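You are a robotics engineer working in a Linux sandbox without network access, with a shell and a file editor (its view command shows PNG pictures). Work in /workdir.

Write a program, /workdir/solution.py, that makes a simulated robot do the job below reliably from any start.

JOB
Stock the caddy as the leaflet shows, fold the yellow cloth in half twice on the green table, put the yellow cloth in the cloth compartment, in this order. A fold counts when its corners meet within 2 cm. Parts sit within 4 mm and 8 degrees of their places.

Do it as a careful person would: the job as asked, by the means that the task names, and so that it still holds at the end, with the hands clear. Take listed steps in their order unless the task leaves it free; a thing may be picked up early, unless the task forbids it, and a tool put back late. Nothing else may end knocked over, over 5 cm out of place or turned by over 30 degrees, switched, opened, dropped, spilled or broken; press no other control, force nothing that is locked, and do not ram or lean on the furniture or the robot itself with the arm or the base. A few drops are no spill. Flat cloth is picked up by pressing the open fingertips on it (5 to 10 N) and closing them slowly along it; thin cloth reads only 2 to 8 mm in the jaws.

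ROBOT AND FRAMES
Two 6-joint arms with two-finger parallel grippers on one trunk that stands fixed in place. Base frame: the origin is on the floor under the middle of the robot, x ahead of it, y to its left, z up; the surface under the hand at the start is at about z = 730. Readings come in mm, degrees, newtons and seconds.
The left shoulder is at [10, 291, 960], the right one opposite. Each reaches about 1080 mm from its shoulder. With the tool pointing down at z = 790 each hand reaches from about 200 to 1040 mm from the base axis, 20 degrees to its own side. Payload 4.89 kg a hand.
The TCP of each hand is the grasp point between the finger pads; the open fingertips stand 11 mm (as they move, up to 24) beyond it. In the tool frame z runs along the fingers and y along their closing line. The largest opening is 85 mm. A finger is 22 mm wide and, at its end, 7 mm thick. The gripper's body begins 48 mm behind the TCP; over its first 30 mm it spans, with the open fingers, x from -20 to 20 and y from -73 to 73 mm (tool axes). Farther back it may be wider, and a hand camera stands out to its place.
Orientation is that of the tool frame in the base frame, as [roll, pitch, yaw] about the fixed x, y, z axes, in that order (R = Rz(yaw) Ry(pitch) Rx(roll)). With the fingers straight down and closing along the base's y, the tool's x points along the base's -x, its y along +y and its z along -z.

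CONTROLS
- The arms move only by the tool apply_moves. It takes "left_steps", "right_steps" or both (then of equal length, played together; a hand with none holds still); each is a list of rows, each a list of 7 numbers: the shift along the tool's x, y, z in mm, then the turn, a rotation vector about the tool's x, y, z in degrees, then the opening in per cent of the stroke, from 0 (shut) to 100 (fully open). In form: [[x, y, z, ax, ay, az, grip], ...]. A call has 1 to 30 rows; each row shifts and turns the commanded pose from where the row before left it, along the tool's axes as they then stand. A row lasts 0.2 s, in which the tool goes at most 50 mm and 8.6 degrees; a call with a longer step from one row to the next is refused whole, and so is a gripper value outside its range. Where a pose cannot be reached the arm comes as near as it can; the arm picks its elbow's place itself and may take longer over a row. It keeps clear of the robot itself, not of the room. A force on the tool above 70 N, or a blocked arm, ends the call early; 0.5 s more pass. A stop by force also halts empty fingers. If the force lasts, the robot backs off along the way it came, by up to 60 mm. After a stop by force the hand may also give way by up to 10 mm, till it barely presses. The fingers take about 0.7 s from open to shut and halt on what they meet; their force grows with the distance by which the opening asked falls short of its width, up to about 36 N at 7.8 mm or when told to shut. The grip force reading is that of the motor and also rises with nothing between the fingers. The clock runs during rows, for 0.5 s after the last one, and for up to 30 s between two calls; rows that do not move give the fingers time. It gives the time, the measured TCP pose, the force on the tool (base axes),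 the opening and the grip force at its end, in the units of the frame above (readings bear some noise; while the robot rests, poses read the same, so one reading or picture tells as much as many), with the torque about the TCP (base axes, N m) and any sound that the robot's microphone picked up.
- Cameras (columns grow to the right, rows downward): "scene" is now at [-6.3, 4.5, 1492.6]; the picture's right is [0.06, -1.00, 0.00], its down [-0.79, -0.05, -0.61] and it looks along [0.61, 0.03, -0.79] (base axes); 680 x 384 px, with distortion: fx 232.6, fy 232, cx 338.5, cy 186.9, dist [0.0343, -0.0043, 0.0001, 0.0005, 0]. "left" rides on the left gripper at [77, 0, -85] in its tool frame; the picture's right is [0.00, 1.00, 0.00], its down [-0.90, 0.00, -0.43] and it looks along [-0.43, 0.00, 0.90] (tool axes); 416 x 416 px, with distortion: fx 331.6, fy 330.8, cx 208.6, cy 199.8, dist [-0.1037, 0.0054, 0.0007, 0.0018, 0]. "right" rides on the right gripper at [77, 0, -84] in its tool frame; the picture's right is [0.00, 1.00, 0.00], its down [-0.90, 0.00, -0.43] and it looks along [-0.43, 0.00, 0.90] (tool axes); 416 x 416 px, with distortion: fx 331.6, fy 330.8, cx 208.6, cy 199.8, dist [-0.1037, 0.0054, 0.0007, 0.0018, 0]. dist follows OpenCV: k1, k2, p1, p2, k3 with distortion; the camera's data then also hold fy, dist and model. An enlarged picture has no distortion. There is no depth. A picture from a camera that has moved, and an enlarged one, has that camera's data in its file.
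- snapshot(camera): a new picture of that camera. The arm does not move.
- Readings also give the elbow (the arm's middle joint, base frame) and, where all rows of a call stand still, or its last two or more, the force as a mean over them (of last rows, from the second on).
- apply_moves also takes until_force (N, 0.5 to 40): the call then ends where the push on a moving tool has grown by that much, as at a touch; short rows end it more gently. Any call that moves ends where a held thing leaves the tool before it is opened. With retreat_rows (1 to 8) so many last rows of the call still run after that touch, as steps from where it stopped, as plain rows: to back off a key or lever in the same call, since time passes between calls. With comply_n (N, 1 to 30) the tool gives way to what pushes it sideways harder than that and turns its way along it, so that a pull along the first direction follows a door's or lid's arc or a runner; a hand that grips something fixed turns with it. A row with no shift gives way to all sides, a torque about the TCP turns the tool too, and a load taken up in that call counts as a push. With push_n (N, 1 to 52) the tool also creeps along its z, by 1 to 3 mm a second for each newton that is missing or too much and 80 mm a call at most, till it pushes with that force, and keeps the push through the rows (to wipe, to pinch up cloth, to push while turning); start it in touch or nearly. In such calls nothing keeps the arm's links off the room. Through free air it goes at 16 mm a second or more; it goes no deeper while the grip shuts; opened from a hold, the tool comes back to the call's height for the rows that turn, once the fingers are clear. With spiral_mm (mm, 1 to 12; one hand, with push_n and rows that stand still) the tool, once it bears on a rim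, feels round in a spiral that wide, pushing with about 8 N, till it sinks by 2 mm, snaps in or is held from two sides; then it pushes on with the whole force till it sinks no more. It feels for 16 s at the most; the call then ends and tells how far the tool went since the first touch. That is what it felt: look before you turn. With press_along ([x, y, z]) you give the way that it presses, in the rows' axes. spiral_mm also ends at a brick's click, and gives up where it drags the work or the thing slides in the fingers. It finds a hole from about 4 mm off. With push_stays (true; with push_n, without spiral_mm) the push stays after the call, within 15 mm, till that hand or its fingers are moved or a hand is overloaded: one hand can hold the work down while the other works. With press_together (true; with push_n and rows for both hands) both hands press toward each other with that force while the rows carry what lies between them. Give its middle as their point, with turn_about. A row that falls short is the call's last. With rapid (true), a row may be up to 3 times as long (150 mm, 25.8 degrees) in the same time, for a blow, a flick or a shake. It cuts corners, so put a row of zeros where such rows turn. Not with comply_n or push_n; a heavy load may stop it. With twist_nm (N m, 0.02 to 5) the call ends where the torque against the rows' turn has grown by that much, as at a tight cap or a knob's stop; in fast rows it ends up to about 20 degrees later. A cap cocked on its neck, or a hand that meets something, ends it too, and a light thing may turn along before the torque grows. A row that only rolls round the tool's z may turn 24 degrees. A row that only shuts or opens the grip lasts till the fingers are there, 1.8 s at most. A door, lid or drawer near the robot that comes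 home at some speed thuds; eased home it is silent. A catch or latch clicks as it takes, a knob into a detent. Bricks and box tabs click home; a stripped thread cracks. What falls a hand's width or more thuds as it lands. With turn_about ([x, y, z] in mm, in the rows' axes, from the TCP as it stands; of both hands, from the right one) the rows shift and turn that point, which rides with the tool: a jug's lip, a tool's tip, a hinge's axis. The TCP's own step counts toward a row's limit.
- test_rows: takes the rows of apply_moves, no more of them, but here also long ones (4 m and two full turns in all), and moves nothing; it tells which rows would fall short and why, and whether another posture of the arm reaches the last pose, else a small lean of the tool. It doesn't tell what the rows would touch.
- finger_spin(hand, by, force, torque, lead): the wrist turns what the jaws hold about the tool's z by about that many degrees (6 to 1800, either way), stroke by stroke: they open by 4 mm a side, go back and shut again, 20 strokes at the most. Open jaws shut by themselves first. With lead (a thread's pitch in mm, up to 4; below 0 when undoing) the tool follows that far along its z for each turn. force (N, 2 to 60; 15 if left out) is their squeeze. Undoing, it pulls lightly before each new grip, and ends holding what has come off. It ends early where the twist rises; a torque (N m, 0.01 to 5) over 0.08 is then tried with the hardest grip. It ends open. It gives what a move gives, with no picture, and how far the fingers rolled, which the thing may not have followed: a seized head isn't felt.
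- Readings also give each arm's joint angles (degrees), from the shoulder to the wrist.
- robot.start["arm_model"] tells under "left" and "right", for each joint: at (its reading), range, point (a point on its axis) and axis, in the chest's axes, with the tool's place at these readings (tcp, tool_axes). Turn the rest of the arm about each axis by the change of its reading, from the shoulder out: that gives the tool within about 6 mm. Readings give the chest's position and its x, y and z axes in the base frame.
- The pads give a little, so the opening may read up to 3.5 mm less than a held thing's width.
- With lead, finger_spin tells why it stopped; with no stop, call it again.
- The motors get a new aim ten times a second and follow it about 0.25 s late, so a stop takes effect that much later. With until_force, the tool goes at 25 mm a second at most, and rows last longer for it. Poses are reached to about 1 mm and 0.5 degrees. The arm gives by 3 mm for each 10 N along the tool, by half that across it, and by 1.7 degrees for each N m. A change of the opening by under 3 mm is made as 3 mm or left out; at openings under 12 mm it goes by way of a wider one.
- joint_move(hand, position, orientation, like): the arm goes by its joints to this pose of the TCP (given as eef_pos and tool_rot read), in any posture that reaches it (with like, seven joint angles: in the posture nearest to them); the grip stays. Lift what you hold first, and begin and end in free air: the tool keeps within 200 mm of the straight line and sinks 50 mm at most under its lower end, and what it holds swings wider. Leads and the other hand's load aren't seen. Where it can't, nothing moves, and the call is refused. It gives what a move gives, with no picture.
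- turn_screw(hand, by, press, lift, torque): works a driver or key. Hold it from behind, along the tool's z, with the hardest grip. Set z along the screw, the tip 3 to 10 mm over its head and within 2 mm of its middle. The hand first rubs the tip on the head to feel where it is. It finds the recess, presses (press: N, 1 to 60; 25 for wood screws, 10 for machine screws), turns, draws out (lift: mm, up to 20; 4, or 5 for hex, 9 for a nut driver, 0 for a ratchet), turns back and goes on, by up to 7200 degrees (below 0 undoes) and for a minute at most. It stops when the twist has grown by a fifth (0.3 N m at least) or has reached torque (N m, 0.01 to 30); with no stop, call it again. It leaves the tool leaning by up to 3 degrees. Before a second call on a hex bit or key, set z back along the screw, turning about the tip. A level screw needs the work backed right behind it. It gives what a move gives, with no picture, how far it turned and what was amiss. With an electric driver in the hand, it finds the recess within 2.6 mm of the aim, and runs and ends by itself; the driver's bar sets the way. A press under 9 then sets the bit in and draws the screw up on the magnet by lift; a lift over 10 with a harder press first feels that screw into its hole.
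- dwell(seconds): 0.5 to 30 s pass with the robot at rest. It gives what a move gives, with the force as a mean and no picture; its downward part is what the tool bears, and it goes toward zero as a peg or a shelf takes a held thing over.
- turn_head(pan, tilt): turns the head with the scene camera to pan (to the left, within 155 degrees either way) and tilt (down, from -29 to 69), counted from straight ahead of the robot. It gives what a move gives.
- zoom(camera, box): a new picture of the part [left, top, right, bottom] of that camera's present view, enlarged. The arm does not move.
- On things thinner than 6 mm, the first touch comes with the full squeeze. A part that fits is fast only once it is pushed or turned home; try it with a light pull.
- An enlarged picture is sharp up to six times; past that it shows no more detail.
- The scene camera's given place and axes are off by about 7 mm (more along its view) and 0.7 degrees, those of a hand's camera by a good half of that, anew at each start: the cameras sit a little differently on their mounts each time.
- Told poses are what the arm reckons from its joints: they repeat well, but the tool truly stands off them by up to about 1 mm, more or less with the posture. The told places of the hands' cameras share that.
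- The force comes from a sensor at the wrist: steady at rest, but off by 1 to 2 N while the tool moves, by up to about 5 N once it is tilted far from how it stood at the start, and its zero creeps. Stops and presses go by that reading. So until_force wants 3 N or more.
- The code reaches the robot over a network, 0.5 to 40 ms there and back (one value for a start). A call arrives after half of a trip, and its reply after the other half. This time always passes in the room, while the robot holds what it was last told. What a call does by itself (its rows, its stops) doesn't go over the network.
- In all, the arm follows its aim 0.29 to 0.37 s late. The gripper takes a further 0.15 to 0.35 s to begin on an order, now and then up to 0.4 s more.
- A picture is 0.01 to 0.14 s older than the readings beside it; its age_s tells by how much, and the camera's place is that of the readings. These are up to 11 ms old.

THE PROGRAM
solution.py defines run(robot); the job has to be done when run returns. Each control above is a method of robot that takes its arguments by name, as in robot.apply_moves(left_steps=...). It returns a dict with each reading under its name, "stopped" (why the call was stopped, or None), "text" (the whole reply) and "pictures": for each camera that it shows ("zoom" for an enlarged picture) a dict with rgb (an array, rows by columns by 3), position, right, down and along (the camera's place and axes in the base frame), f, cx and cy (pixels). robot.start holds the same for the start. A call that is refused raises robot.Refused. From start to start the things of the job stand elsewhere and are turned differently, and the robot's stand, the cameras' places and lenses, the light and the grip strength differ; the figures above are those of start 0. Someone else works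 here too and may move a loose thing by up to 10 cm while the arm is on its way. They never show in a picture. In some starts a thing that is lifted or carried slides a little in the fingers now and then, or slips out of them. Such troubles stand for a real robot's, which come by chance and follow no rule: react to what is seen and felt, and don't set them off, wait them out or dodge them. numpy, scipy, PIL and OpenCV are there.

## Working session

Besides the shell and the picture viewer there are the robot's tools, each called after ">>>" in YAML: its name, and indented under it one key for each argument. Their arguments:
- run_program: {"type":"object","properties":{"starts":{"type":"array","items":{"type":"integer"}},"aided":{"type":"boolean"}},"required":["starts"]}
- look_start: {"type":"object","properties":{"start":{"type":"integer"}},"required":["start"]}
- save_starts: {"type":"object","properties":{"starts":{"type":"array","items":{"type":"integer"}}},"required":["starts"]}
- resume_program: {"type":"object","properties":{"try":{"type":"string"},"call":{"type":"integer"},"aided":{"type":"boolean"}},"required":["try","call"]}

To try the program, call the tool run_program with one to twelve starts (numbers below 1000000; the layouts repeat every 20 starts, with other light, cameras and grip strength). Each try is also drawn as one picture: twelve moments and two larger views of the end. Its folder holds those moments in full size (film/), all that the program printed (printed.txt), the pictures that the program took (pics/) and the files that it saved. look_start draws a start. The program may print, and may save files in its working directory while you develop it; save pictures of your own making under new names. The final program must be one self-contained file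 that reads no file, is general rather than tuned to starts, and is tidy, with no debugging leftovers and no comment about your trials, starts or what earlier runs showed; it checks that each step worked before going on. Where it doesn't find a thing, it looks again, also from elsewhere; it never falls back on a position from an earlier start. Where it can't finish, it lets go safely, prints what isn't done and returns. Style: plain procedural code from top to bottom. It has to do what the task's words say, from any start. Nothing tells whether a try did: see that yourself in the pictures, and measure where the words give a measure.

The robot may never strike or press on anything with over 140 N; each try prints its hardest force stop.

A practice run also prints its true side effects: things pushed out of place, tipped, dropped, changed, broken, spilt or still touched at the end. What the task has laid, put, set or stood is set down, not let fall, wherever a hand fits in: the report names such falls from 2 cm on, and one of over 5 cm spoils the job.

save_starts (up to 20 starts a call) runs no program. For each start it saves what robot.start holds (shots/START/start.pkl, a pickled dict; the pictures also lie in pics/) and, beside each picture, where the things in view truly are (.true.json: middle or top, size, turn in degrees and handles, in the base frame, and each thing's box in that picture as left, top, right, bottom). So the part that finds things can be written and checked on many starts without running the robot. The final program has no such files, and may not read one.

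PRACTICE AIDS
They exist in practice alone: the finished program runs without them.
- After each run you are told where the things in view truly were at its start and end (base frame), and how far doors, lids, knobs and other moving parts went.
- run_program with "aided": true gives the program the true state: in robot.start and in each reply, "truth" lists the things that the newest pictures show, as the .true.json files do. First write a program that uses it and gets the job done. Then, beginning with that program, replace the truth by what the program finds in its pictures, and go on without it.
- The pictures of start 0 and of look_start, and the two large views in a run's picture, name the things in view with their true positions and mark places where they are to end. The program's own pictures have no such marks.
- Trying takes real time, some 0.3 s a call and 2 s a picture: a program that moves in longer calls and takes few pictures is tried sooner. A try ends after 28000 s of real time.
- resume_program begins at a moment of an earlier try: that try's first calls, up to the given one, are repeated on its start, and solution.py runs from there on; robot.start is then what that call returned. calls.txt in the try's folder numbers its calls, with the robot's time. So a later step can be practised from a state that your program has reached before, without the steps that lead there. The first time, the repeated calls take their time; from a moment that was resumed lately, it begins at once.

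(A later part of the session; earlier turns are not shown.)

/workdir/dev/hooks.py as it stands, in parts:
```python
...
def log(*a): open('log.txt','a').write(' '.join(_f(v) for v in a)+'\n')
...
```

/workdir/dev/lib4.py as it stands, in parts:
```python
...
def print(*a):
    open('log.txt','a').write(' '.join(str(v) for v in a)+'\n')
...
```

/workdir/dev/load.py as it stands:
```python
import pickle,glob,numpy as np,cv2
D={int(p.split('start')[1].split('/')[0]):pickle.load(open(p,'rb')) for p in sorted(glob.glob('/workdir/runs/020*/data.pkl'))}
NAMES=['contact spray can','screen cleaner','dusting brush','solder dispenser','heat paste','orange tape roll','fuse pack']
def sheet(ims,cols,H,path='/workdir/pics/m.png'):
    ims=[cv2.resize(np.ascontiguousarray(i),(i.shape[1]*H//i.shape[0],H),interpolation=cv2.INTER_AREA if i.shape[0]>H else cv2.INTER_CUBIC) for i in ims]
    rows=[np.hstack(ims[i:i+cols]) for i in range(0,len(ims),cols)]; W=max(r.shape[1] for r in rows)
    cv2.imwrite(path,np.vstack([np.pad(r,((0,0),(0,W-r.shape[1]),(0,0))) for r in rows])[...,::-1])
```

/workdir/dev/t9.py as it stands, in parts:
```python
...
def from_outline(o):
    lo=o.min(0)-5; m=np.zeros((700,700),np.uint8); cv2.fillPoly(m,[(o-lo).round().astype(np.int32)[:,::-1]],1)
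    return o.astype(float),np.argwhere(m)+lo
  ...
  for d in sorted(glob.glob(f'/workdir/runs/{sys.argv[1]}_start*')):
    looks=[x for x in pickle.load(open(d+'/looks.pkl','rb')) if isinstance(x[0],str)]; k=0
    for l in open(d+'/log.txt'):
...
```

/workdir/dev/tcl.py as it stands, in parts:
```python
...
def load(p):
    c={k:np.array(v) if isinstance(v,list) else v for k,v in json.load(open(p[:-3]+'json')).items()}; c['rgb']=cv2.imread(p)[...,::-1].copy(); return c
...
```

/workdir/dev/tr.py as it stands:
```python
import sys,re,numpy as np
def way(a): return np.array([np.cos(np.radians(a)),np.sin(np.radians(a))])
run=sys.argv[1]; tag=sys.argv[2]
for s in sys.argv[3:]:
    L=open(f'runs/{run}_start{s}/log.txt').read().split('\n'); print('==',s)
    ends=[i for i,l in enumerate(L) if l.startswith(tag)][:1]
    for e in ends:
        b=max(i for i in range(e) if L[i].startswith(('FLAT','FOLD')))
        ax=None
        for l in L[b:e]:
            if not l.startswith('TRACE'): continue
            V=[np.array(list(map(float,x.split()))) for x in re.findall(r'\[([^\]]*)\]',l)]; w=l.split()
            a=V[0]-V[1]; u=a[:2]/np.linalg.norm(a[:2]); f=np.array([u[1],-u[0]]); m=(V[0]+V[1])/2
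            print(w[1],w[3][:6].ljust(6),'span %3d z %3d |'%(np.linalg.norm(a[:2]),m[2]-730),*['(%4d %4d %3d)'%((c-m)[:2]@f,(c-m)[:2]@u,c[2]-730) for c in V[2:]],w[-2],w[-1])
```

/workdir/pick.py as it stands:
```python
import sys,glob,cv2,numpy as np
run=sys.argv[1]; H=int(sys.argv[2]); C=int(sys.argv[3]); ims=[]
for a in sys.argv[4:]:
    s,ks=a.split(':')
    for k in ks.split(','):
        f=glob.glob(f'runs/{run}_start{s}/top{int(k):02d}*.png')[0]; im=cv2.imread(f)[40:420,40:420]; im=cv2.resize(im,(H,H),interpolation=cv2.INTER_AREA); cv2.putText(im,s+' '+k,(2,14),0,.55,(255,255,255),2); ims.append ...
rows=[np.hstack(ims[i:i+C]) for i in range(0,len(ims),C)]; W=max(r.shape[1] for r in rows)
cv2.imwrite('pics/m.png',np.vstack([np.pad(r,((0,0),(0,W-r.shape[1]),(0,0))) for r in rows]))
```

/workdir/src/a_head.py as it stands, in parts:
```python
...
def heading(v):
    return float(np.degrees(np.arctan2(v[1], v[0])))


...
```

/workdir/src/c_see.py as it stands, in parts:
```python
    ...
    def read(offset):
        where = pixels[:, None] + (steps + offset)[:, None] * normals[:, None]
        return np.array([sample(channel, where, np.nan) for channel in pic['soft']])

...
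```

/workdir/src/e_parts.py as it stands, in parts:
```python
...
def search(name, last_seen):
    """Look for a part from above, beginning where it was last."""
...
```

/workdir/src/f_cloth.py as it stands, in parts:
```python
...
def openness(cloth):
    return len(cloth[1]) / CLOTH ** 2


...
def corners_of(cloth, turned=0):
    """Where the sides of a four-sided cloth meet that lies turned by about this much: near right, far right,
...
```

View /workdir/pics/m.png

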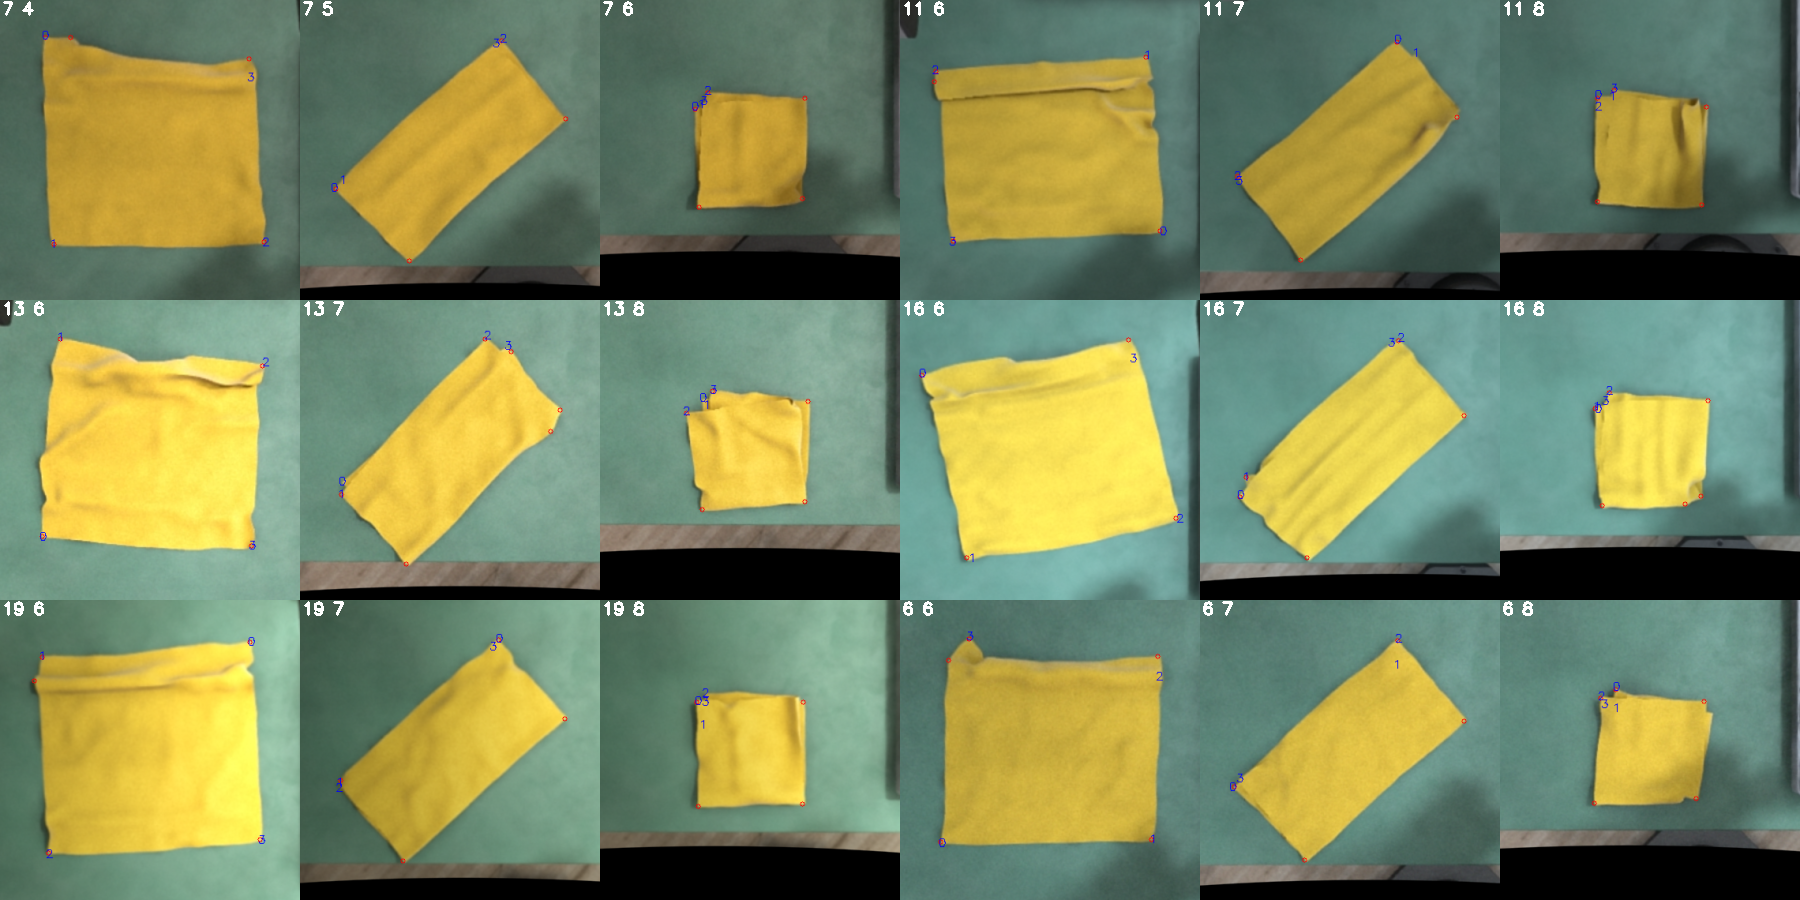

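```bash
cd /workdir; python3 dev/tr.py 030 FOLD2 7 11 13 16 19 6;  python3 dev/tr.py 030 FOLD3 7 11 13 16 19 6; python3 pick.py 030 300 6 7:6,7 11:8,9 13:8,9 16:8,9 19:8,9 6:8,9
```

```text
== 7
72 pinch  span  84 z  15 | (-142   64   1) (-127   64   1) ( 143   63   1) ( 132   64   5) 68.1 68.1
75 slide_ span  88 z   9 | (-109   71   3) (-105   68   1) ( 118   59   1) ( 107   59   5) 3.2 3.2
76 carry_ span  86 z 128 | (  -5   74  19) (  -7   64  21) (   9   60   5) (  13   58  20) 3.2 3.2
77 carry_ span  85 z  12 | ( 101   79   1) ( 105   71   1) ( 122   63   1) ( 108   67   4) 3.2 3.2
78 fold   span  85 z 132 | ( 150   78   1) ( 153   70   1) ( 170   62   1) ( 157   67   5) 16.3 16.1
== 11
87 pinch  span  87 z  15 | ( 132   73   1) ( 139   45   1) (-134   68   2) (-136   62   2) 68.5 68.5
91 slide_ span  87 z   9 | ( 107   72   1) ( 108   50   2) (-107   68   2) (-114   60   4) 3.3 3.3
92 carry_ span  85 z 128 | (  12   74  19) (   7   51  20) (  -4   67  22) ( -14   55  10) 3.3 3.3
93 carry_ span  85 z  16 | ( 102   81   1) ( 102   63   3) (  86   79   1) ( 112   62   1) 3.3 3.3
94 fold   span  89 z  22 | (  96   99   1) (  98   81   3) (  80   95   1) ( 109   82   1) 15.9 15.9
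== 13
94 pinch  span  87 z  15 | (-127   66   1) (-139   55   1) ( 132   78   1) ( 143   50   1) 68.3 68.0
96 slide_ span  90 z   9 | (-105   56   1) (-109   47   1) (  92   85   1) ( 118   54   1) 3.6 2.3
97 carry_ span  86 z 127 | (  -7   69  17) (  -9   63  19) (   0   93  42) (  -4   55  13) 3.6 2.3
98 carry_ span  86 z  11 | ( 107   70   2) (  98   65   1) (  88   93   1) ( 117   57   1) 3.6 2.6
99 fold   span  86 z 131 | ( 155   70   1) ( 146   65   1) ( 138   91   1) ( 165   57   1) 15.5 15.5
== 16
96 pinch  span  84 z  14 | (-139   59   3) (-118   70   1) ( 144   60   3) ( 131   64   2) 68.0 68.3
99 slide_ span  87 z   8 | (-110   63   5) ( -99   74   1) ( 119   55   2) ( 106   60   1) 3.2 3.2
100 carry_ span  84 z 128 | (  -6   67  19) (   6   76  24) (  10   56   7) (   7   51  21) 3.2 2.7
101 carry_ span  85 z  12 | (  98   72   1) ( 102   74  11) ( 121   58   4) ( 109   63   5) 3.2 2.7
102 fold   span  84 z 132 | ( 147   72   2) ( 150   74  11) ( 170   58   3) ( 157   63   5) 15.9 15.9
== 19
94 pinch  span  87 z  15 | ( 138   66   5) (-133   65   1) (-138   61   1) ( 125   64   2) 68.4 68.4
99 slide_ span  90 z   8 | ( 109   63   7) (-106   65   1) (-115   60   1) ( 105   59   5) 2.8 3.6
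100 carry_ span  87 z 128 | (  14   75  21) (  -6   58  22) (  -4   61   4) (  10   64  21) 2.8 3.2
101 carry_ span  87 z  12 | ( 108   75  15) (  76   67   9) ( 117   65   3) ( 106   66  10) 2.8 3.2
102 fold   span  87 z 131 | ( 155   75  16) ( 125   69   9) ( 165   66   3) ( 154   66  10) 15.9 16.4
== 6
89 pinch  span  88 z  15 | (-142   69   2) ( 115   43   9) ( 139   66   6) (-128   71   6) 68.5 68.5
92 slide_ span  90 z   9 | (-126   61   2) (  90   38   9) ( 109   60  10) (-104   68   5) 2.5 2.8
93 carry_ span  86 z 127 | ( -23   53   1) (  13   45  26) (   7   66  19) (  -9   65  23) 2.5 2.5
94 carry_ span  87 z  12 | ( 118   47   1) (  93   45  18) ( 110   64  14) (  99   61   4) 2.5 2.5
95 fold   span  88 z 131 | ( 168   45   1) ( 141   46  18) ( 156   65  14) ( 146   61   4) 16.5 15.5
== 7
81 pinch  span  89 z  20 | (  94   72   1) (  97   64   1) ( 114   56   1) ( 101   61   5) 44.4 44.4
85 slide_ span  88 z  10 | (  76   79   1) (  78   73   1) (  97   59   1) (  84   64   4) 8.7 2.1
86 carry_ span  86 z 122 | ( -11   93  54) (  -5   68  50) (  16   60  30) (  17   59  47) 3.9 2.1
87 carry_ span  86 z   9 | (  63   95   1) (  77   70   2) (  96   61   1) (  81   63   4) 3.9 2.1
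88 unpinc span  86 z  12 | (  65   93   1) (  78   69   2) (  98   59   1) (  84   62   4) 32.0 32.0
89 unpinc span  86 z  97 | (  64   94   1) (  78   70   2) (  97   60   1) (  83   63   4) 32.0 32.0
== 11
99 pinch  span  90 z  19 | (  87   74   1) (  86   56   3) (  72   74   1) (  96   55   1) 52.2 52.2
104 slide_ span  91 z  10 | (  69   72   1) (  68   55   4) (  56   73   1) (  83   54   1) 10.4 3.7
105 carry_ span  88 z 101 | (   8   79  36) (  14   46  36) (   8    4   1) (  -7   53  16) 10.0 3.7
106 carry_ span  89 z  10 | (  65   70   1) (  66   47  10) (  76    8   7) (  55   43   1) 10.0 3.7
107 unpinc span  89 z  12 | (  64   71   2) (  66   49  12) (  74    8   5) (  52   43   1) 31.8 32.6
112 slide_ span  76 z  82 | (  89   60   1) (  95   39   8) (  96   -1   2) (  77   31   1) 82.5 82.1
== 13
102 pinch  span  88 z  19 | ( 124   59   1) ( 114   54   1) ( 108   81   1) ( 133   45   1) 43.9 43.6
108 slide_ span  90 z  10 | ( 113   50   2) ( 105   47   1) (  96   70   1) ( 119   38   1) 3.3 2.0
109 carry_ span  86 z 138 | (  -5   72  13) ( -12   57  10) (   8   82  47) (   6   54  18) 2.6 2.0
110 carry_ span  86 z  10 | ( 122   70   1) ( 118   62   1) (  92   80   2) ( 120   52   3) 2.6 2.0
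111 unpinc span  87 z  13 | ( 117   68   1) ( 113   61   1) (  89   80   1) ( 116   51   2) 32.0 32.0
112 unpinc span  87 z  96 | ( 117   68   1) ( 113   61   1) (  89   80   2) ( 116   51   2) 31.7 32.0
== 16
105 pinch  span  89 z  20 | (  94   66   2) (  97   67  11) ( 116   50   3) ( 103   55   5) 44.3 44.0
109 slide_ span  89 z  10 | (  90   62   1) (  91   62  12) (  95   51   7) (  80   58   8) 4.1 3.2
110 carry_ span  86 z 121 | (   2   37   7) (  13   62  29) (  36   52  33) (  35   48  49) 4.1 3.2
111 carry_ span  87 z   9 | ( 105   46   1) (  93   62  10) (  96   54   9) (  82   59   8) 4.1 3.2
112 unpinc span  88 z  12 | ( 100   47   1) (  89   62   9) (  94   51   7) (  82   56   7) 32.1 32.4
113 unpinc span  87 z  96 | ( 100   48   1) (  88   63   9) (  94   52   7) (  82   56   7) 32.1 32.4
== 19
105 pinch  span  91 z  19 | ( 101   68  16) (  71   63   9) ( 111   59   3) ( 100   59  10) 44.4 44.0
110 slide_ span  90 z  10 | (  81   71  11) (  68   67   4) (  96   59   4) (  82   62   7) 8.8 9.2
111 carry_ span  86 z 122 | (  15   72  45) (   8   17   4) (   4   51  15) (  14   60  40) 8.8 9.2
112 carry_ span  88 z   9 | (  81   74   9) ( 110   23   7) ( 102   53   4) (  81   60   5) 8.8 9.2
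113 unpinc span  87 z  12 | (  81   73   9) ( 106   25   7) ( 100   53   5) (  81   60   5) 32.0 32.0
114 unpinc span  87 z  97 | (  80   73   9) ( 106   25   7) (  99   53   5) (  80   60   5) 32.0 32.0
== 6
98 pinch  span  89 z  20 | ( 132   36   1) ( 105   38  18) ( 121   56  14) ( 111   52   4) 44.5 43.5
102 slide_ span  90 z  11 | ( 127   31   1) (  91   34  13) ( 107   54  12) (  97   52   2) 2.8 3.5
103 carry_ span  86 z 132 | (  15   35   0) (  20   35  36) (  17   52  24) (   3   54  23) 2.8 3.5
104 carry_ span  86 z   9 | ( 123   46   1) (  87   35  13) ( 109   55   9) (  85   61   1) 2.8 3.5
105 unpinc span  86 z  12 | ( 119   45   1) (  88   34  14) ( 110   53  10) (  80   62   1) 32.0 31.5
106 unpinc span  86 z  97 | ( 119   45   1) (  87   34  13) ( 110   53  10) (  79   62   1) 32.0 31.5
```

View /workdir/pics/m.png

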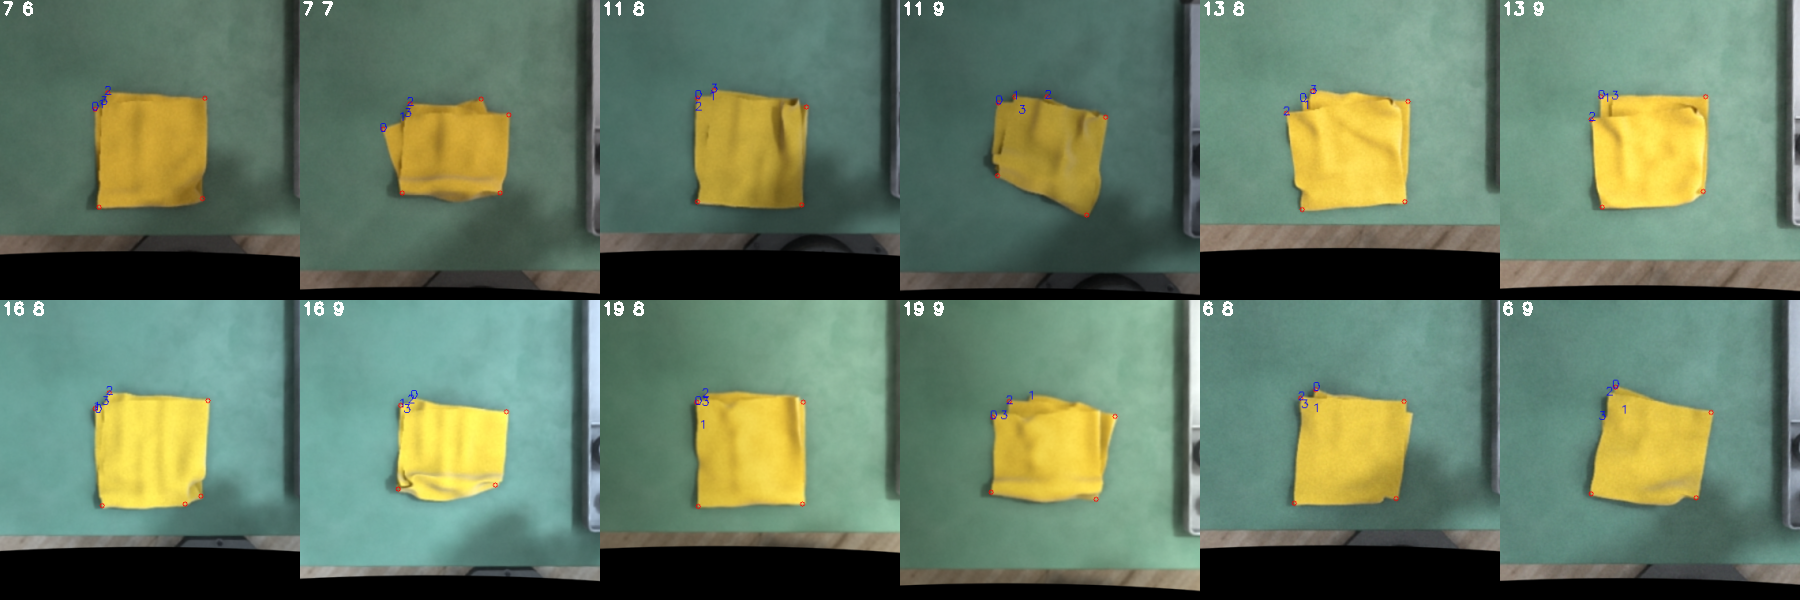

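```bash
cd /workdir/dev; cat t9.py | head -12; cat > t16.py <<'E'
from tcl import *
from t9 import from_outline
import pickle,re
for run in sys.argv[1:]:
  for d in sorted(glob.glob(f'/workdir/runs/{run}_start*'),key=lambda d:int(d.split('start')[1])):
    try: L=[x for x in pickle.load(open(d+'/looks.pkl','rb')) if isinstance(x[0],str)]
    except Exception: continue
    out=[]
    for k,x in enumerate(L):
        c=from_outline(x[1]); O=x[2]
        if O is None or openness(c)<.72: continue
        O=O[:,:2]; C=corners_of(c); idx=[int(np.argmin(np.hypot(*(O-q).T))) for q in C]
        if len(set(idx))<4: continue
        # free edge = the one farther from the last lay
        sides=(heading(C[1]-C[0])+heading(C[2]-C[3]))/2; e=[heading(C[3]-C[0])-90,heading(C[2]-C[1])-90]
        sg=1 if idx[0] in(0,2) else -1
        out.append('%d:%.2f(%+d %+d)'%(k+1,openness(c),*[round(sg*np.radians(sides-a)*275) for a in e]))
    print(d[-11:].replace('_start',' '),*out)
E
python3 t16.py 029 030
```

```text
from tcl import *
import pickle,re,collections
def from_outline(o):
    lo=o.min(0)-5; m=np.zeros((700,700),np.uint8); cv2.fillPoly(m,[(o-lo).round().astype(np.int32)[:,::-1]],1)
    return o.astype(float),np.argwhere(m)+lo
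if __name__=='__main__':
  C=collections.defaultdict(list)
  for d in sorted(glob.glob(f'/workdir/runs/{sys.argv[1]}_start*')):
    looks=[x for x in pickle.load(open(d+'/looks.pkl','rb')) if isinstance(x[0],str)]; k=0
    for l in open(d+'/log.txt'):
        if l.startswith('LOOK'): k=int(l.split()[1])
        if l.startswith('PINCH stretch'):
/029 0 3:0.86(-45 +1) 4:0.90(+5 -22) 5:0.86(+7 +3) 6:0.99(+1 +3) 7:0.99(-3 +3) 8:0.99(-3 +4) 9:0.94(+0 +6) 10:0.93(+2 -2) 11:0.97(-4 +5)
/029 1 4:0.92(+39 -9) 5:0.92(+8 -4) 6:0.96(-8 +1) 7:0.99(-2 -4) 8:0.98(+1 -3) 9:0.98(+3 -3)
/029 2 4:0.88(+43 +34) 5:0.90(+46 -6) 6:0.93(+8 +36) 7:0.92(+49 +6) 8:0.91(+42 +4) 9:0.98(+6 +2)
/029 3 4:0.74(-11 +11) 6:0.94(-8 +22) 7:0.93(-2 +16) 8:0.94(-2 +18) 9:0.94(-1 +19) 10:0.96(+20 +1) 11:0.97(+21 +1)
/029 4 4:0.79(-57 +6) 5:0.97(+5 +3) 6:0.88(+4 +33) 7:0.83(-2 +65) 8:0.97(+19 +9) 9:0.99(+5 +6) 10:0.96(+5 -12)
/029 7 4:0.96(-1 +18) 5:0.96(+0 +13) 6:0.89(+16 -4) 7:0.89(+13 -6) 8:0.82(-1 -53) 9:0.88(-2 -3) 10:0.76(+3 +6) 11:0.87(+12 +1)
/029 8 6:0.78(+9 -11) 7:0.89(-4 +10) 8:0.93(+4 +31) 9:0.89(-33 +6) 10:0.89(-25 +9) 11:0.89(-30 +7) 12:0.91(+3 +26) 13:0.93(-6 +4)
/029 9 4:0.89(+14 +58) 5:0.95(-14 +13) 6:0.95(-14 +12) 7:0.97(+1 +12) 8:0.87(+6 +20) 9:0.91(+7 +3) 10:0.91(+3 +13) 11:0.89(+5 +37) 12:0.91(+5 +7)
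029 11 9:0.86(+10 +8) 10:0.95(+32 +5)
029 13 4:0.82(-8 -16) 5:0.83(+15 +12) 6:0.94(-6 -19) 7:0.94(-6 -18) 8:0.96(-4 -6)
029 16 6:0.92(+27 +12) 7:0.92(+12 +9) 8:0.96(+12 +10) 9:0.97(+9 +3)
029 17 4:0.83(-35 +15) 5:0.80(+17 +48) 7:0.84(-8 +8)
/030 0 5:0.88(+31 +25) 6:0.81(+24 +35) 7:0.87(-3 +29) 8:0.77(+84 +11) 9:0.90(+23 +64) 10:0.93(+14 +15)
/030 1 4:0.75(+5 +30) 5:0.75(+25 +16) 6:0.75(-13 -1) 7:0.76(+9 -8) 8:0.81(+4 +6) 9:0.76(+10 +0) 10:0.79(+11 +10) 11:0.77(+7 +7) 12:0.80(+6 +12) 13:0.77(+10 +1) 14:0.77(+30 +7)
/030 2 6:0.79(+4 +30) 7:0.79(-83 -7) 8:0.85(+87 +3) 9:0.94(+14 -20) 10:0.87(+73 +5) 11:0.93(+16 -21) 12:0.82(+26 +6) 13:0.90(+5 -8) 14:0.84(+26 -3)
/030 3 5:0.78(-12 +5) 6:0.83(+19 +10) 7:0.79(+1 -4) 8:0.82(-9 -5) 9:0.79(-3 -13) 10:0.79(-17 -3) 11:0.79(+3 -11) 12:0.78(-22 -2)
/030 6 5:0.90(+5 +10) 6:0.84(+15 +6) 13:0.84(-5 +13) 14:0.92(+12 +0) 15:0.84(+64 +14) 16:0.93(+17 -16)
/030 7 4:0.87(+14 +56) 10:0.82(+13 -47) 11:0.83(+78 +6) 12:0.95(+3 +10) 13:0.84(+17 +5) 14:0.86(+14 +5) 15:0.86(-17 +9)
030 11 4:0.79(+14 -7) 5:0.78(+10 +9) 6:0.80(+13 +8) 15:0.74(-56 +17) 16:0.74(+20 +4) 17:0.75(+4 +15)
030 13 5:0.91(+3 +12) 6:0.86(-1 -7) 14:0.79(+30 +22)
030 14 8:0.78(+3 +9) 9:0.74(+27 +14) 10:0.74(+4 +20) 11:0.76(+8 +10) 12:0.77(+16 -5) 13:0.76(+6 +3) 14:0.77(+12 +0)
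030 16 4:0.75(+15 +0) 5:0.82(+68 +53) 6:0.87(+15 +35) 15:0.74(+25 +25)
030 17 5:0.75(+8 +7) 6:0.78(+13 -11) 7:0.78(+18 -2) 8:0.78(+19 -12) 9:0.80(+30 -2) 10:0.77(+22 -13) 14:0.80(-9 +16) 15:0.73(-4 +26)
030 19 4:0.84(+20 -15) 5:0.85(-23 +1) 6:0.92(+0 +9)
```

```bash
cd /workdir; python3 - <<'E'
import re
s=open('dev/f_cloth_029.py').read()
for n in ('plan_edge','pinch_tips','stretch_edge','sides_to_hold'):
    m=re.search(r'^def '+n+r'\(.*?(?=^def |^# ----|\Z)',s,re.S|re.M)
    if m: print(m.group(0).rstrip()+'\n')
E
for s in 0 1 2 4 13 16; do echo "== $s"; grep -E '^(LOOK|NOTE|FLAT|FOLD|STOW)' runs/029_start$s/log.txt | sed -e 's/sides //; s/open //' | cut -c1-150 | awk '/^NOTE edge/{printf "%s%s%s ",$3,substr($4,2,1),substr($5,1,1); next} /^LOOK/{printf "%s %s | ", $2,$6; next} {print}'; done; python3 pick.py 029 300 6 0:4,5,6,7,8,9 1:4,5,6,7,8,9 16:4,5,6,7,8,9
```

```text
def plan_edge(cloth, ends):
    """How both hands can pinch two tips, the left one first: the effort, the grips and the direction of laying.
    A narrow tip is squeezed from its sides; at a flat corner a ridge is drawn up beside the edge."""
    along = unit(ends[0] - ends[1])
    angle = 90 + wrap(heading(along) - 90)
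    if abs(angle - 90) > 110:
        return None
    direction = -1 if (cloth[1].mean(0) - ends[0]) @ way(angle - 90) > 0 else 1
    spots, shifts, options = [], [], []
    for hand, end in zip(HANDS, ends):
        inward, other = wedge(cloth, end, 45)[0], -SIDE[hand] * along
        if square_corner(cloth, end, other):
            spot, shift, yaws = end + 16 * other + 34 * direction * way(angle + 90), 0 * other, [angle]
        else:
            spot, shift, yaws = end + 24 * inward, 10 * other, heading(inward) + np.array([0, 25, -25])
        spots.append(spot)
        shifts.append(shift)
        options.append(tip_grips(hand, spot, yaws, angle, direction))
    pairs = [(a, b) for a in options[0] for b in options[1] if lines_apart(a[2], b[2])]
    for pair in sorted(pairs, key=lambda pair: pair[0][0] + pair[1][0])[:12]:
        grips = {hand: (spot, grip[1], shift) for hand, spot, grip, shift in zip(HANDS, spots, pair, shifts)}
        holds = {hand: spin(-angle) @ grip[1] for hand, grip in grips.items()}
        lift = hanging_up(holds, norm(spots[0] - spots[1]) - 20, np.mean(spots, 0), angle)
        if ways_apart({hand: approach(hand, *grips[hand][:2], 42) + [station[hand] for station in lift] for hand in HANDS}):
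            return pair[0][0] + pair[1][0] + abs(angle - 90) / 200, grips, direction
    return None

def pinch_tips(grips, direction):
    """Pinch up two tips. A hand that slides off a stiff corner tries again across the edge between them."""
    if not pinch(grips, 42, 7, 8) and max(map(width, HANDS)) > 20:
        return False
    angle = line_held()[3]
    for hand, other in (HANDS, HANDS[::-1]):
        spot, arm = grips[hand][0], arm_line(other, *S['aim'][other])
        options = tip_grips(hand, spot, [angle], angle, direction) if width(hand) <= 0.9 else []
        options = [R for _, R, line in options if lines_apart(line, arm) and R[:, 1] @ grips[hand][1][:, 1] > -0.1]
        if options:
            go(hand, lifted(hand, 50), opening=44)
            pinch({hand: (spot + 14 * direction * way(angle + 90), options[0], (0, 0))}, 44, 7, 8)
    return all(0.9 < width(hand) < 20 for hand in HANDS)

def stretch_edge(grips, direction):
    """Hang the cloth from an edge, draw that taut, shake the cloth and lay it down. Gives the places where it was held."""
    start, end = lay_ends(direction)
    ahead, places = np.array([direction, 0.0]), [grips[hand][0] for hand in HANDS]
    if pinch_tips(grips, direction):
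        holds, span, centre, angle = line_held()
        if carry_cloth(hanging_up(holds, span, centre, angle), wait=1):
            move({hand: [(shifted(hand, [0, SIDE[hand] * max(8, 160 - span / 2), 0]),)] for hand in HANDS}, step=4, until_force=3)
            holds, span = upright(holds), line_held()[1] - 5
            carry_cloth([holding_at(holds, span, line_held()[2], 300)])
            shake()
            spots = {hand: end + [0, SIDE[hand] * span / 2] for hand in HANDS}
            turned = {hand: setting_down(hand, spots[hand], spin(90) @ holds[hand]) for hand in HANDS}
            laying = [holding_at(holds, span, start + x * ahead, z) for x, z in ((28, 242), (85, 205))]
            laying += [{hand: fingertips_at(spots[hand] + x * ahead, z, turned[hand]) for hand in HANDS}
                       for x, z in ((-30, 34), (0, 24), (-15, 4))]
            if carry_cloth([holding_at(holds, span, start, 280)], step=30, wait=2) and carry_cloth(laying, step=30):
                unpinch({hand: spot - 15 * ahead for hand, spot in spots.items()}, 34 * ahead, 48)
                return [spot + 30 * ahead for spot in spots.values()]
        places = [fingertips(hand)[:2] for hand in HANDS]
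    let_go(HANDS)
    return places

== 0
NOTE variant 3
1 0.32 | 2 0.38 | -1tt 3 0.86 | 1rr 4 0.90 | 5 0.86 | -1rr 6 0.99 | 7 0.99 | 8 0.99 | 1rr 9 0.94 | 10 0.93 | -1tr 11 0.97 | FLAT 339.3 (271 273 257 260 373 377) [4.9 6.1 8.2 9.0]
12 0.49 | FOLD1 369.8 (2 274 4 271 273 272)
13 0.26 | FOLD2 68 403.6 (1 25 4 22 25 22) ((6 -10 4) (5 -10 4) (-7 10 -4) (-3 9 -4))
14 0.24 | FOLD3 edge 445.8 (115 77 43 93 54 89) ((60 -3 0) (-40 51 0) (6 -10 0) (-26 -37 0))
15 0.25 | FOLD3 corner 485.4 (157 80 74 10 78 154) ((59 -8 2) (-98 4 2) (-18 4 -2) (56 0 -2))
16 0.19 | STOW middle 525.5 (114 61 26 44 66 72) ((-38 -40 -2) (27 54 0) (18 -6 -2) (-7 -9 5)) [-16.7 -29.3 3.2]
== 1
NOTE variant 0
1 0.21 | 2 0.46 | -1tt 3 0.62 | -1tt 4 0.92 | 1tr 5 0.92 | -1rt 6 0.96 | -1rr 7 0.99 | -1rr 8 0.98 | 9 0.98 | FLAT 352.4 (258 257 261 256 384 346) [3.3 13.1 4.5 11.7]
10 0.50 | FOLD1 383.2 (20 258 12 271 278 251)
11 0.28 | FOLD2 52 410.5 (66 34 81 68 40 77) ((30 -14 3) (-16 33 -3) (16 23 1) (-32 -42 0))
12 0.26 | FOLD3 edge 448.0 (132 63 54 113 71 63) ((77 -5 -2) (-50 31 -2) (7 5 5) (-33 -30 -2))
13 0.28 | FOLD3 corner 486.4 (101 39 149 66 104 131) ((38 27 -9) (-51 -15 15) (-65 13 -9) (79 -24 2))
14 0.21 | STOW middle 527.6 (92 26 91 52 68 108) ((26 -30 -11) (-10 52 11) (5 31 12) (-21 -53 -12)) [41.0 -3.7 12.0]
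== 2
NOTE variant 5
1 0.19 | 2 0.38 | -1tt 3 0.56 | 1rt 4 0.88 | -1rr 5 0.90 | 1rt 6 0.93 | -1rr 7 0.92 | 8 0.91 | 1rr 9 0.98 | FLAT 353.1 (269 274 267 268 385 377) [2.9 3.1 3.4 7.5]
10 0.49 | FOLD1 378.7 (3 276 18 272 278 270)
11 0.25 | FOLD2 68 412.0 (2 23 24 25 25 24) ((-8 6 -6) (-6 4 -6) (14 -5 -4) (0 -5 15))
12 0.21 | FOLD3 middle 451.5 (15 23 22 27 30 29) ((-8 -8 -10) (-4 7 -10) (14 7 5) (-2 -5 16))
13 0.21 | FOLD3 edge 491.7 (44 12 21 51 51 16) ((-6 -35 -3) (1 8 -3) (12 13 -2) (-6 15 9))
14 0.20 | STOW corner 539.4 (42 18 19 51 60 16) ((28 -25 -3) (-4 2 -3) (-20 11 -2) (-5 12 9)) [-48.9 -61.7 4.2]
== 4
NOTE variant 0
1 0.22 | 2 0.46 | 1tt 3 0.40 | -1tr 4 0.79 | 1rr 5 0.97 | 1rr 6 0.88 | 1rr 7 0.83 | -1rt 8 0.97 | 9 0.99 | 1rr 10 0.96 | FLAT 382.7 (260 229 266 265 366 355) [16.5 7.5 4.7 8.1]
11 0.51 | FOLD1 413.4 (261 43 272 13 270 263)
12 0.27 | FOLD2 52 452.2 (23 53 24 17 40 32) ((11 -8 -2) (-1 -25 8) (-9 27 -1) (0 5 -4))
13 0.24 | FOLD3 edge 488.1 (24 52 35 26 38 26) ((14 -6 -2) (-2 -21 9) (0 30 -1) (-12 -2 -5))
14 0.22 | FOLD3 corner 522.2 (31 29 35 30 8 38) ((7 8 -4) (1 -22 2) (13 4 0) (-22 8 3))
15 0.20 | STOW middle 560.0 (24 28 39 31 8 29) ((9 -6 0) (-14 -4 7) (12 -12 0) (-6 22 -6)) [37.7 -50.0 6.2]
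== 13
NOTE variant 3
1 0.20 | 2 0.39 | -1tt 3 0.59 | 1rt 4 0.82 | -1rr 5 0.83 | 1rt 6 0.94 | 7 0.94 | -1rr 8 0.96 | FLAT 296.1 (273 268 267 270 381 381) [4.8 3.2 5.1 6.6]
9 0.49 | FOLD1 330.2 (273 6 275 6 278 270)
10 0.26 | FOLD2 68 362.6 (28 27 17 5 21 27) ((0 10 6) (-14 -12 -4) (12 -6 -2) (2 8 0))
11 0.23 | FOLD3 edge 398.5 (54 51 54 42 89 13) ((-13 43 4) (-13 -11 -2) (34 -32 -2) (-9 1 0))
12 0.20 | FOLD3 corner 441.5 (42 51 53 23 72 20) ((-10 30 2) (-16 -10 -1) (32 -28 -1) (-8 8 -1))
13 0.17 | STOW middle 479.7 (47 38 41 35 58 14) ((31 9 -5) (-16 8 -1) (-12 -29 4) (-3 11 2)) [24.3 -66.1 11.0]
== 16
NOTE variant 1
1 0.24 | 2 0.33 | 1rt 3 0.34 | 4 0.39 | 1tt 5 0.59 | -1rr 6 0.92 | -1rr 7 0.92 | 1tr 8 0.96 | 9 0.97 | FLAT 352.4 (257 264 272 274 378 376) [7.4 5.7 4.8 5.6]
10 0.49 | FOLD1 391.1 (267 20 275 4 271 270)
11 0.24 | FOLD2 68 421.8 (13 4 12 6 10 15) ((4 4 1) (-6 -3 -3) (-4 -2 0) (8 0 1))
12 0.21 | FOLD3 corner 462.6 (16 15 12 2 12 17) ((5 2 3) (-4 -8 -6) (-7 4 2) (5 4 2))
13 0.20 | FOLD3 middle 504.3 (38 35 12 6 8 45) ((7 6 2) (-18 -23 -2) (0 7 -2) (11 11 1))
14 0.18 | STOW edge 547.2 (66 56 23 13 13 78) ((16 2 0) (-50 4 2) (5 -5 0) (28 -2 -2)) [31.9 -58.1 2.5]
```

View /workdir/pics/m.png

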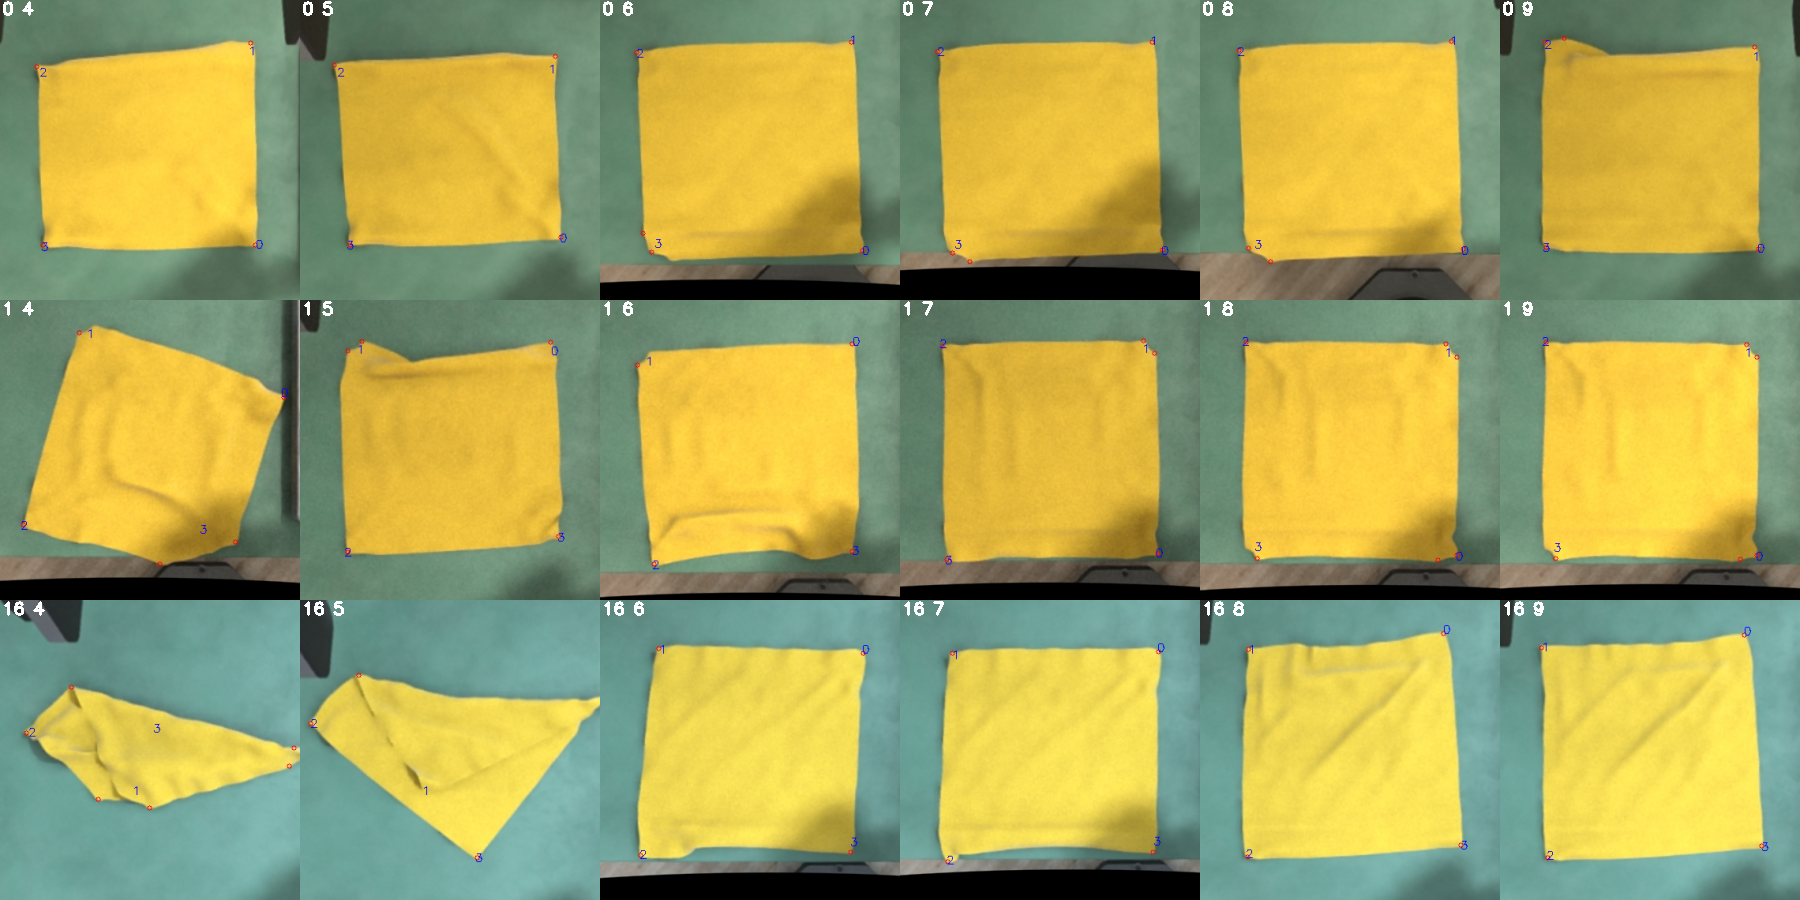

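```bash
cd /workdir; python3 - <<'E'
import re
s=open('dev/f_cloth_029.py').read()
for n in ('shake','unpinch','slide_fingers','lay_ends','hanging_up','iron','fold'):
    m=re.search(r'^def '+n+r'\(.*?(?=^def |^# ----|\Z)',s,re.S|re.M)
    if m: print(m.group(0).rstrip()+'\n')
E
tail -32 runs/029_start0/solution.py | cut -c1-260; grep -H 'NOTE variant' runs/029_start*/log.txt | sed 's/runs.029_//; s/.log.txt:NOTE variant//' | tr '\n' ';'
```

```text
def shake():
    move({hand: [(shifted(hand, [x, 0, 0]),) for x in (60, -60, 60, -60, 60, -60, 0)] for hand in HANDS}, step=61, rapid=True)

def unpinch(spots, shift, opening, floor=0):
    """Undo the pinches: set the fingertips on the cloth and slide them open, which draws the ridges flat."""
    move({hand: [(None, None, 12), (None,), (None,)] for hand in spots})
    press(spots, 6, floor)
    slide_fingers({hand: shift for hand in spots}, 12, opening, 90, 8)

def slide_fingers(shifts, first, last, rise, pace=6):
    """Open or shut the fingers along the table while each hand moves by its shift, then raise the hands."""
    openings = [*np.linspace(max(first, 12), max(last, 12), int(abs(last - first) / pace) + 1)[1:], last, last, last]
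    ways = {}
    for hand, shift in shifts.items():
        p, R = S['aim'][hand]
        ways[hand] = [(p + flat(shift) * (opening - first) / (last - first) -
                       0.85 * (finger_length(opening) - finger_length(first)) * R[:, 2], R, opening) for opening in openings]
        ways[hand].append((ways[hand][-1][0] + UP * rise,))
    move(ways)

def lay_ends(direction):
    """Where the held edge begins and ends its way, toward the far side (1) or toward the robot (-1)."""
    near, y = S['table'][0], work_area()[1] + 10
    far = min(near + 370, shoulder('right')[0] + np.sqrt(1040 ** 2 - (y - 120 - shoulder('right')[1]) ** 2))
    return [np.array([x, y]) for x in ((near - 30, min(near + 300, far - 70)) if direction > 0 else (far, near + 55))]

def hanging_up(holds, span, centre, angle):
    """The stations that lift the held line and bring it square over the free table."""
    goal = work_area() + [-40, 10]
    return [holding_at(A, span - 3, centre + share * (goal - centre), z, angle + share * (90 - angle))
            for share, z, A in ((0, 110, holds), (0.5, 230, holds), (1, 300, upright(holds)))]

def iron(cloth, corner):
    """Wipe a corner flat: one finger stays on the cloth while the other slides out over the corner.
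    Tells whether a hand could do that."""
    inward = unit(cloth[1].mean(0) - corner)
    spot, options = corner + 55 * inward, []
    for hand in HANDS:
        for yaw in heading(inward) + np.array([90, -90]):
            ending = leans_for(hand, spot - 28 * inward, yaw, 68)
            options += [(abs(lean) + 15 * (hand == 'right'), hand, yaw, lean)
                        for lean in leans_for(hand, spot, yaw, 12) if lean in ending]
    if options:
        _, hand, yaw, lean = min(options)
        if hand == 'right':
            go('left', shifted('left', [-60, 200, 0]))
        if move({hand: approach(hand, spot, tipped(-inward, 1) @ down(yaw, lean), 12)}, wait=1):
            press({hand: spot}, 6)
            slide_fingers({hand: -28 * inward}, 12, 68, 70, 8)
    return bool(options)

def fold(cloth, turned, opening, end, final):
    """Lift the cloth by its middle line and lay it down doubled, with the crease toward the robot. The cloth lies
    turned by about this much; end and final are where the crease is to lie and its heading."""
    corners = corners_of(cloth, turned)
    centre, along = corners.mean(0), unit(corners[2] + corners[3] - corners[0] - corners[1])
    right, left = extent(cloth, centre, along)
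    close = left - right < 200
    spots = {'left': centre + (left - (26 if close else 16)) * along, 'right': centre + (right + (8 if close else 16)) * along}
    if not pinch({hand: (spot, facing(hand, spot, heading(along), close), (0, 0)) for hand, spot in spots.items()}, opening, 9):
        return let_go(HANDS)
    holds, span, centre, angle = line_held()
    length, ahead = CLOTH / 2 - opening / 2 - 1, way(final + 90)
    path = [(1, length + 26, 0), (1, length + 12, 0), (0.72, length - 24, 0), (0.22, 38, 21), (0, 12, 35)]
    stations = [holding_at(holds, span - 3, end - share * (length + 47) * ahead, z, final, tipped(-ahead, lean))
                for share, z, lean in path]
    if not (carry_cloth([holding_at(holds, span - 3, centre, 150, angle), stations[0]], step=30, wait=2) and
            carry_cloth(stations[1:], step=18, wait=1)):
        return let_go(HANDS)
    off = flat(ahead) * (opening / 2 + 14)
    move({hand: [(shifted(hand, UP * 4), None, 16), (None,), (None,), (shifted(hand, off + UP * 24),),
                 (shifted(hand, off + UP * 120),)] for hand in HANDS}, step=20)

def _capped(*a):
    if S['reply']['time']>470 and not S.get('flat'): raise RuntimeError('dev cap')
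    return _lac(*a)
look_at_cloth=_capped
_lf=lies_flat
def lies_flat(c): return _lf(c) or (S['reply']['time']>340 and openness(c)>0.92 and missing(c).max()<20)
_SH=[0]
def _hang(tag):
    call('snapshot',camera='scene'); O=_corners(); top=np.mean([fingertips(h) for h in HANDS],0)
    log('HANG',tag,S['reply']['time'],_gaps(),'drop',(top[2]-O[:,2]).round().astype(int).tolist(),'x',(O[:,0]-top[0]).round().astype(int).tolist(),[width(h) for h in HANDS])
def shake():
    kinds={'A':([45,0,0],3,46,{}),'B':([75,0,0],3,76,{'rapid':True}),'C':([60,0,0],4,121,{'rapid':True}),'D':([0,0,70],3,141,{'rapid':True})}
    _hang('-')
    for k in ('AB','CB','DC','BD','AC','DB')[(_SH[0]+S['v'])%6]:
        d,n,step,o=kinds[k]; d=np.array(d,float); base=d*[0,0,1]
        move({h:[(shifted(h,base+s*d),) for s in (1,-1)*n]+[(shifted(h,0*d),)] for h in HANDS},step=step,wait=4,**o); _hang(k)
    _SH[0]+=1
_pe=pinch_tips
def pinch_tips(g,d): log('NOTE edge',d,['ridge' if norm(x[2])<1 else 'tip' for x in g.values()]); return _pe(g,d)
def run(robot):
    begin(robot); survey(); _stocked(); v=S['v']=int(robot.start['left_eef_pos'][0]*10)%6; log('NOTE variant',v)
    try: cloth=spread(look_at_cloth())
    except RuntimeError as e: log('NOTE',e); return
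    S['flat']=True; log('FLAT',S['reply']['time'],_gaps(),missing(cloth)); W=work_area()
    fold(cloth,0,44,W+[-72,0],132); strip=look_at_cloth(W,4); log('FOLD1',S['reply']['time'],_gaps())
    op=(52,68)[v%2]; fold(strip,-48,op,W+[-115,-22],90); quarter=look_at_cloth(W,8); log('FOLD2',op,S['reply']['time'],_gaps(),_rel())
    kinds=[('edge','corner','middle')[(v+i)%3] for i in range(3)]
    for k in kinds[:2]:
        shift_folded(quarter,k,W+[-30,-22],0,0); quarter=look_at_cloth(W,8); log('FOLD3',k,S['reply']['time'],_gaps(),_rel())
    k=kinds[2]; shift_folded(quarter,k,in_caddy(COMPARTMENT)[:2],S['caddy'][2]-(180 if k=='corner' else 90),6); look_at_cloth(in_caddy(COMPARTMENT)[:2],14)
    log('STOW',k,S['reply']['time'],_gaps(),_rel(),_corners().mean(0)-in_caddy(COMPARTMENT))
    park('left')
start0 3;start1 0;start11 2;start13 3;start16 1;start17 2;start2 5;start3 4;start4 0;start7 1;start8 5;start9 3;
```

```bash
cd /workdir; python3 - <<'E'
import re,glob,numpy as np
for d in sorted(glob.glob('runs/029_start*')):
    out=[]
    for l in open(d+'/log.txt'):
        if l.startswith('HANG'):
            w=l.split(); g=list(map(int,re.search(r'\(([^)]*)\)',l).group(1).split()))
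            if w[1]=='-': out.append([])
            out[-1].append((w[1],g))
    print(d[-7:],' | '.join(' '.join('%s%+d/%d'%(k,g[4]-g[5],np.mean(g[:4])) for k,g in o) for o in out if np.mean(o[0][1][:4])>235))
E
grep -h HANG runs/029_start1[36]/log.txt | tail -12
```

```text
_start0 --3/243 C-8/241 B-5/241
_start1 
start11 
start13 -+8/235 C+8/236 B+10/237
start16 --15/238 D-13/238 B-20/239
start17 
_start2 -+4/236 A+1/237 C+2/237
_start3 --23/235 C-27/238 B-27/239 | -+24/235 D+25/235 C+28/238
_start4 
_start7 -+37/237 D+34/239 C+36/239
_start8 -+82/235 A+77/237 B+74/237
_start9 --16/235 D-23/241 B-28/237
HANG - 163.2 (242 123 220 238 342 115) drop (-8 79 50 171) x (23 -24 5 -10) (1.9 1.9)
HANG D 167.1 (243 121 218 238 341 115) drop (-8 78 50 170) x (23 -24 5 -9) (1.9 1.9)
HANG C 170.5 (248 124 219 239 340 111) drop (-8 90 50 173) x (23 -27 6 0) (1.9 1.9)
HANG - 211.1 (252 208 273 192 351 307) drop (218 210 5 26) x (4 12 -11 0) (1.9 1.9)
HANG B 215.1 (254 207 272 192 348 309) drop (214 211 5 26) x (-41 -7 -11 0) (1.9 1.9)
HANG D 220.6 (254 209 273 192 349 311) drop (218 211 4 26) x (0 10 -12 0) (1.9 1.9)
HANG - 260.0 (258 194 272 197 340 318) drop (220 213 21 23) x (9 8 -15 1) (1.9 1.9)
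HANG A 264.0 (257 193 273 198 339 318) drop (218 213 21 22) x (-31 -7 -15 -2) (1.9 1.9)
HANG C 267.6 (258 193 273 198 338 320) drop (220 213 22 22) x (-7 4 -15 -1) (1.9 1.9)
HANG - 302.8 (256 237 267 193 330 345) drop (19 -14 222 212) x (16 13 -5 12) (1.6 1.9)
HANG D 310.0 (255 237 268 192 331 344) drop (19 -14 222 211) x (15 13 -7 14) (1.6 1.9)
HANG B 313.9 (255 238 266 197 329 349) drop (18 -14 221 209) x (16 14 -25 -33) (1.9 1.9)
```

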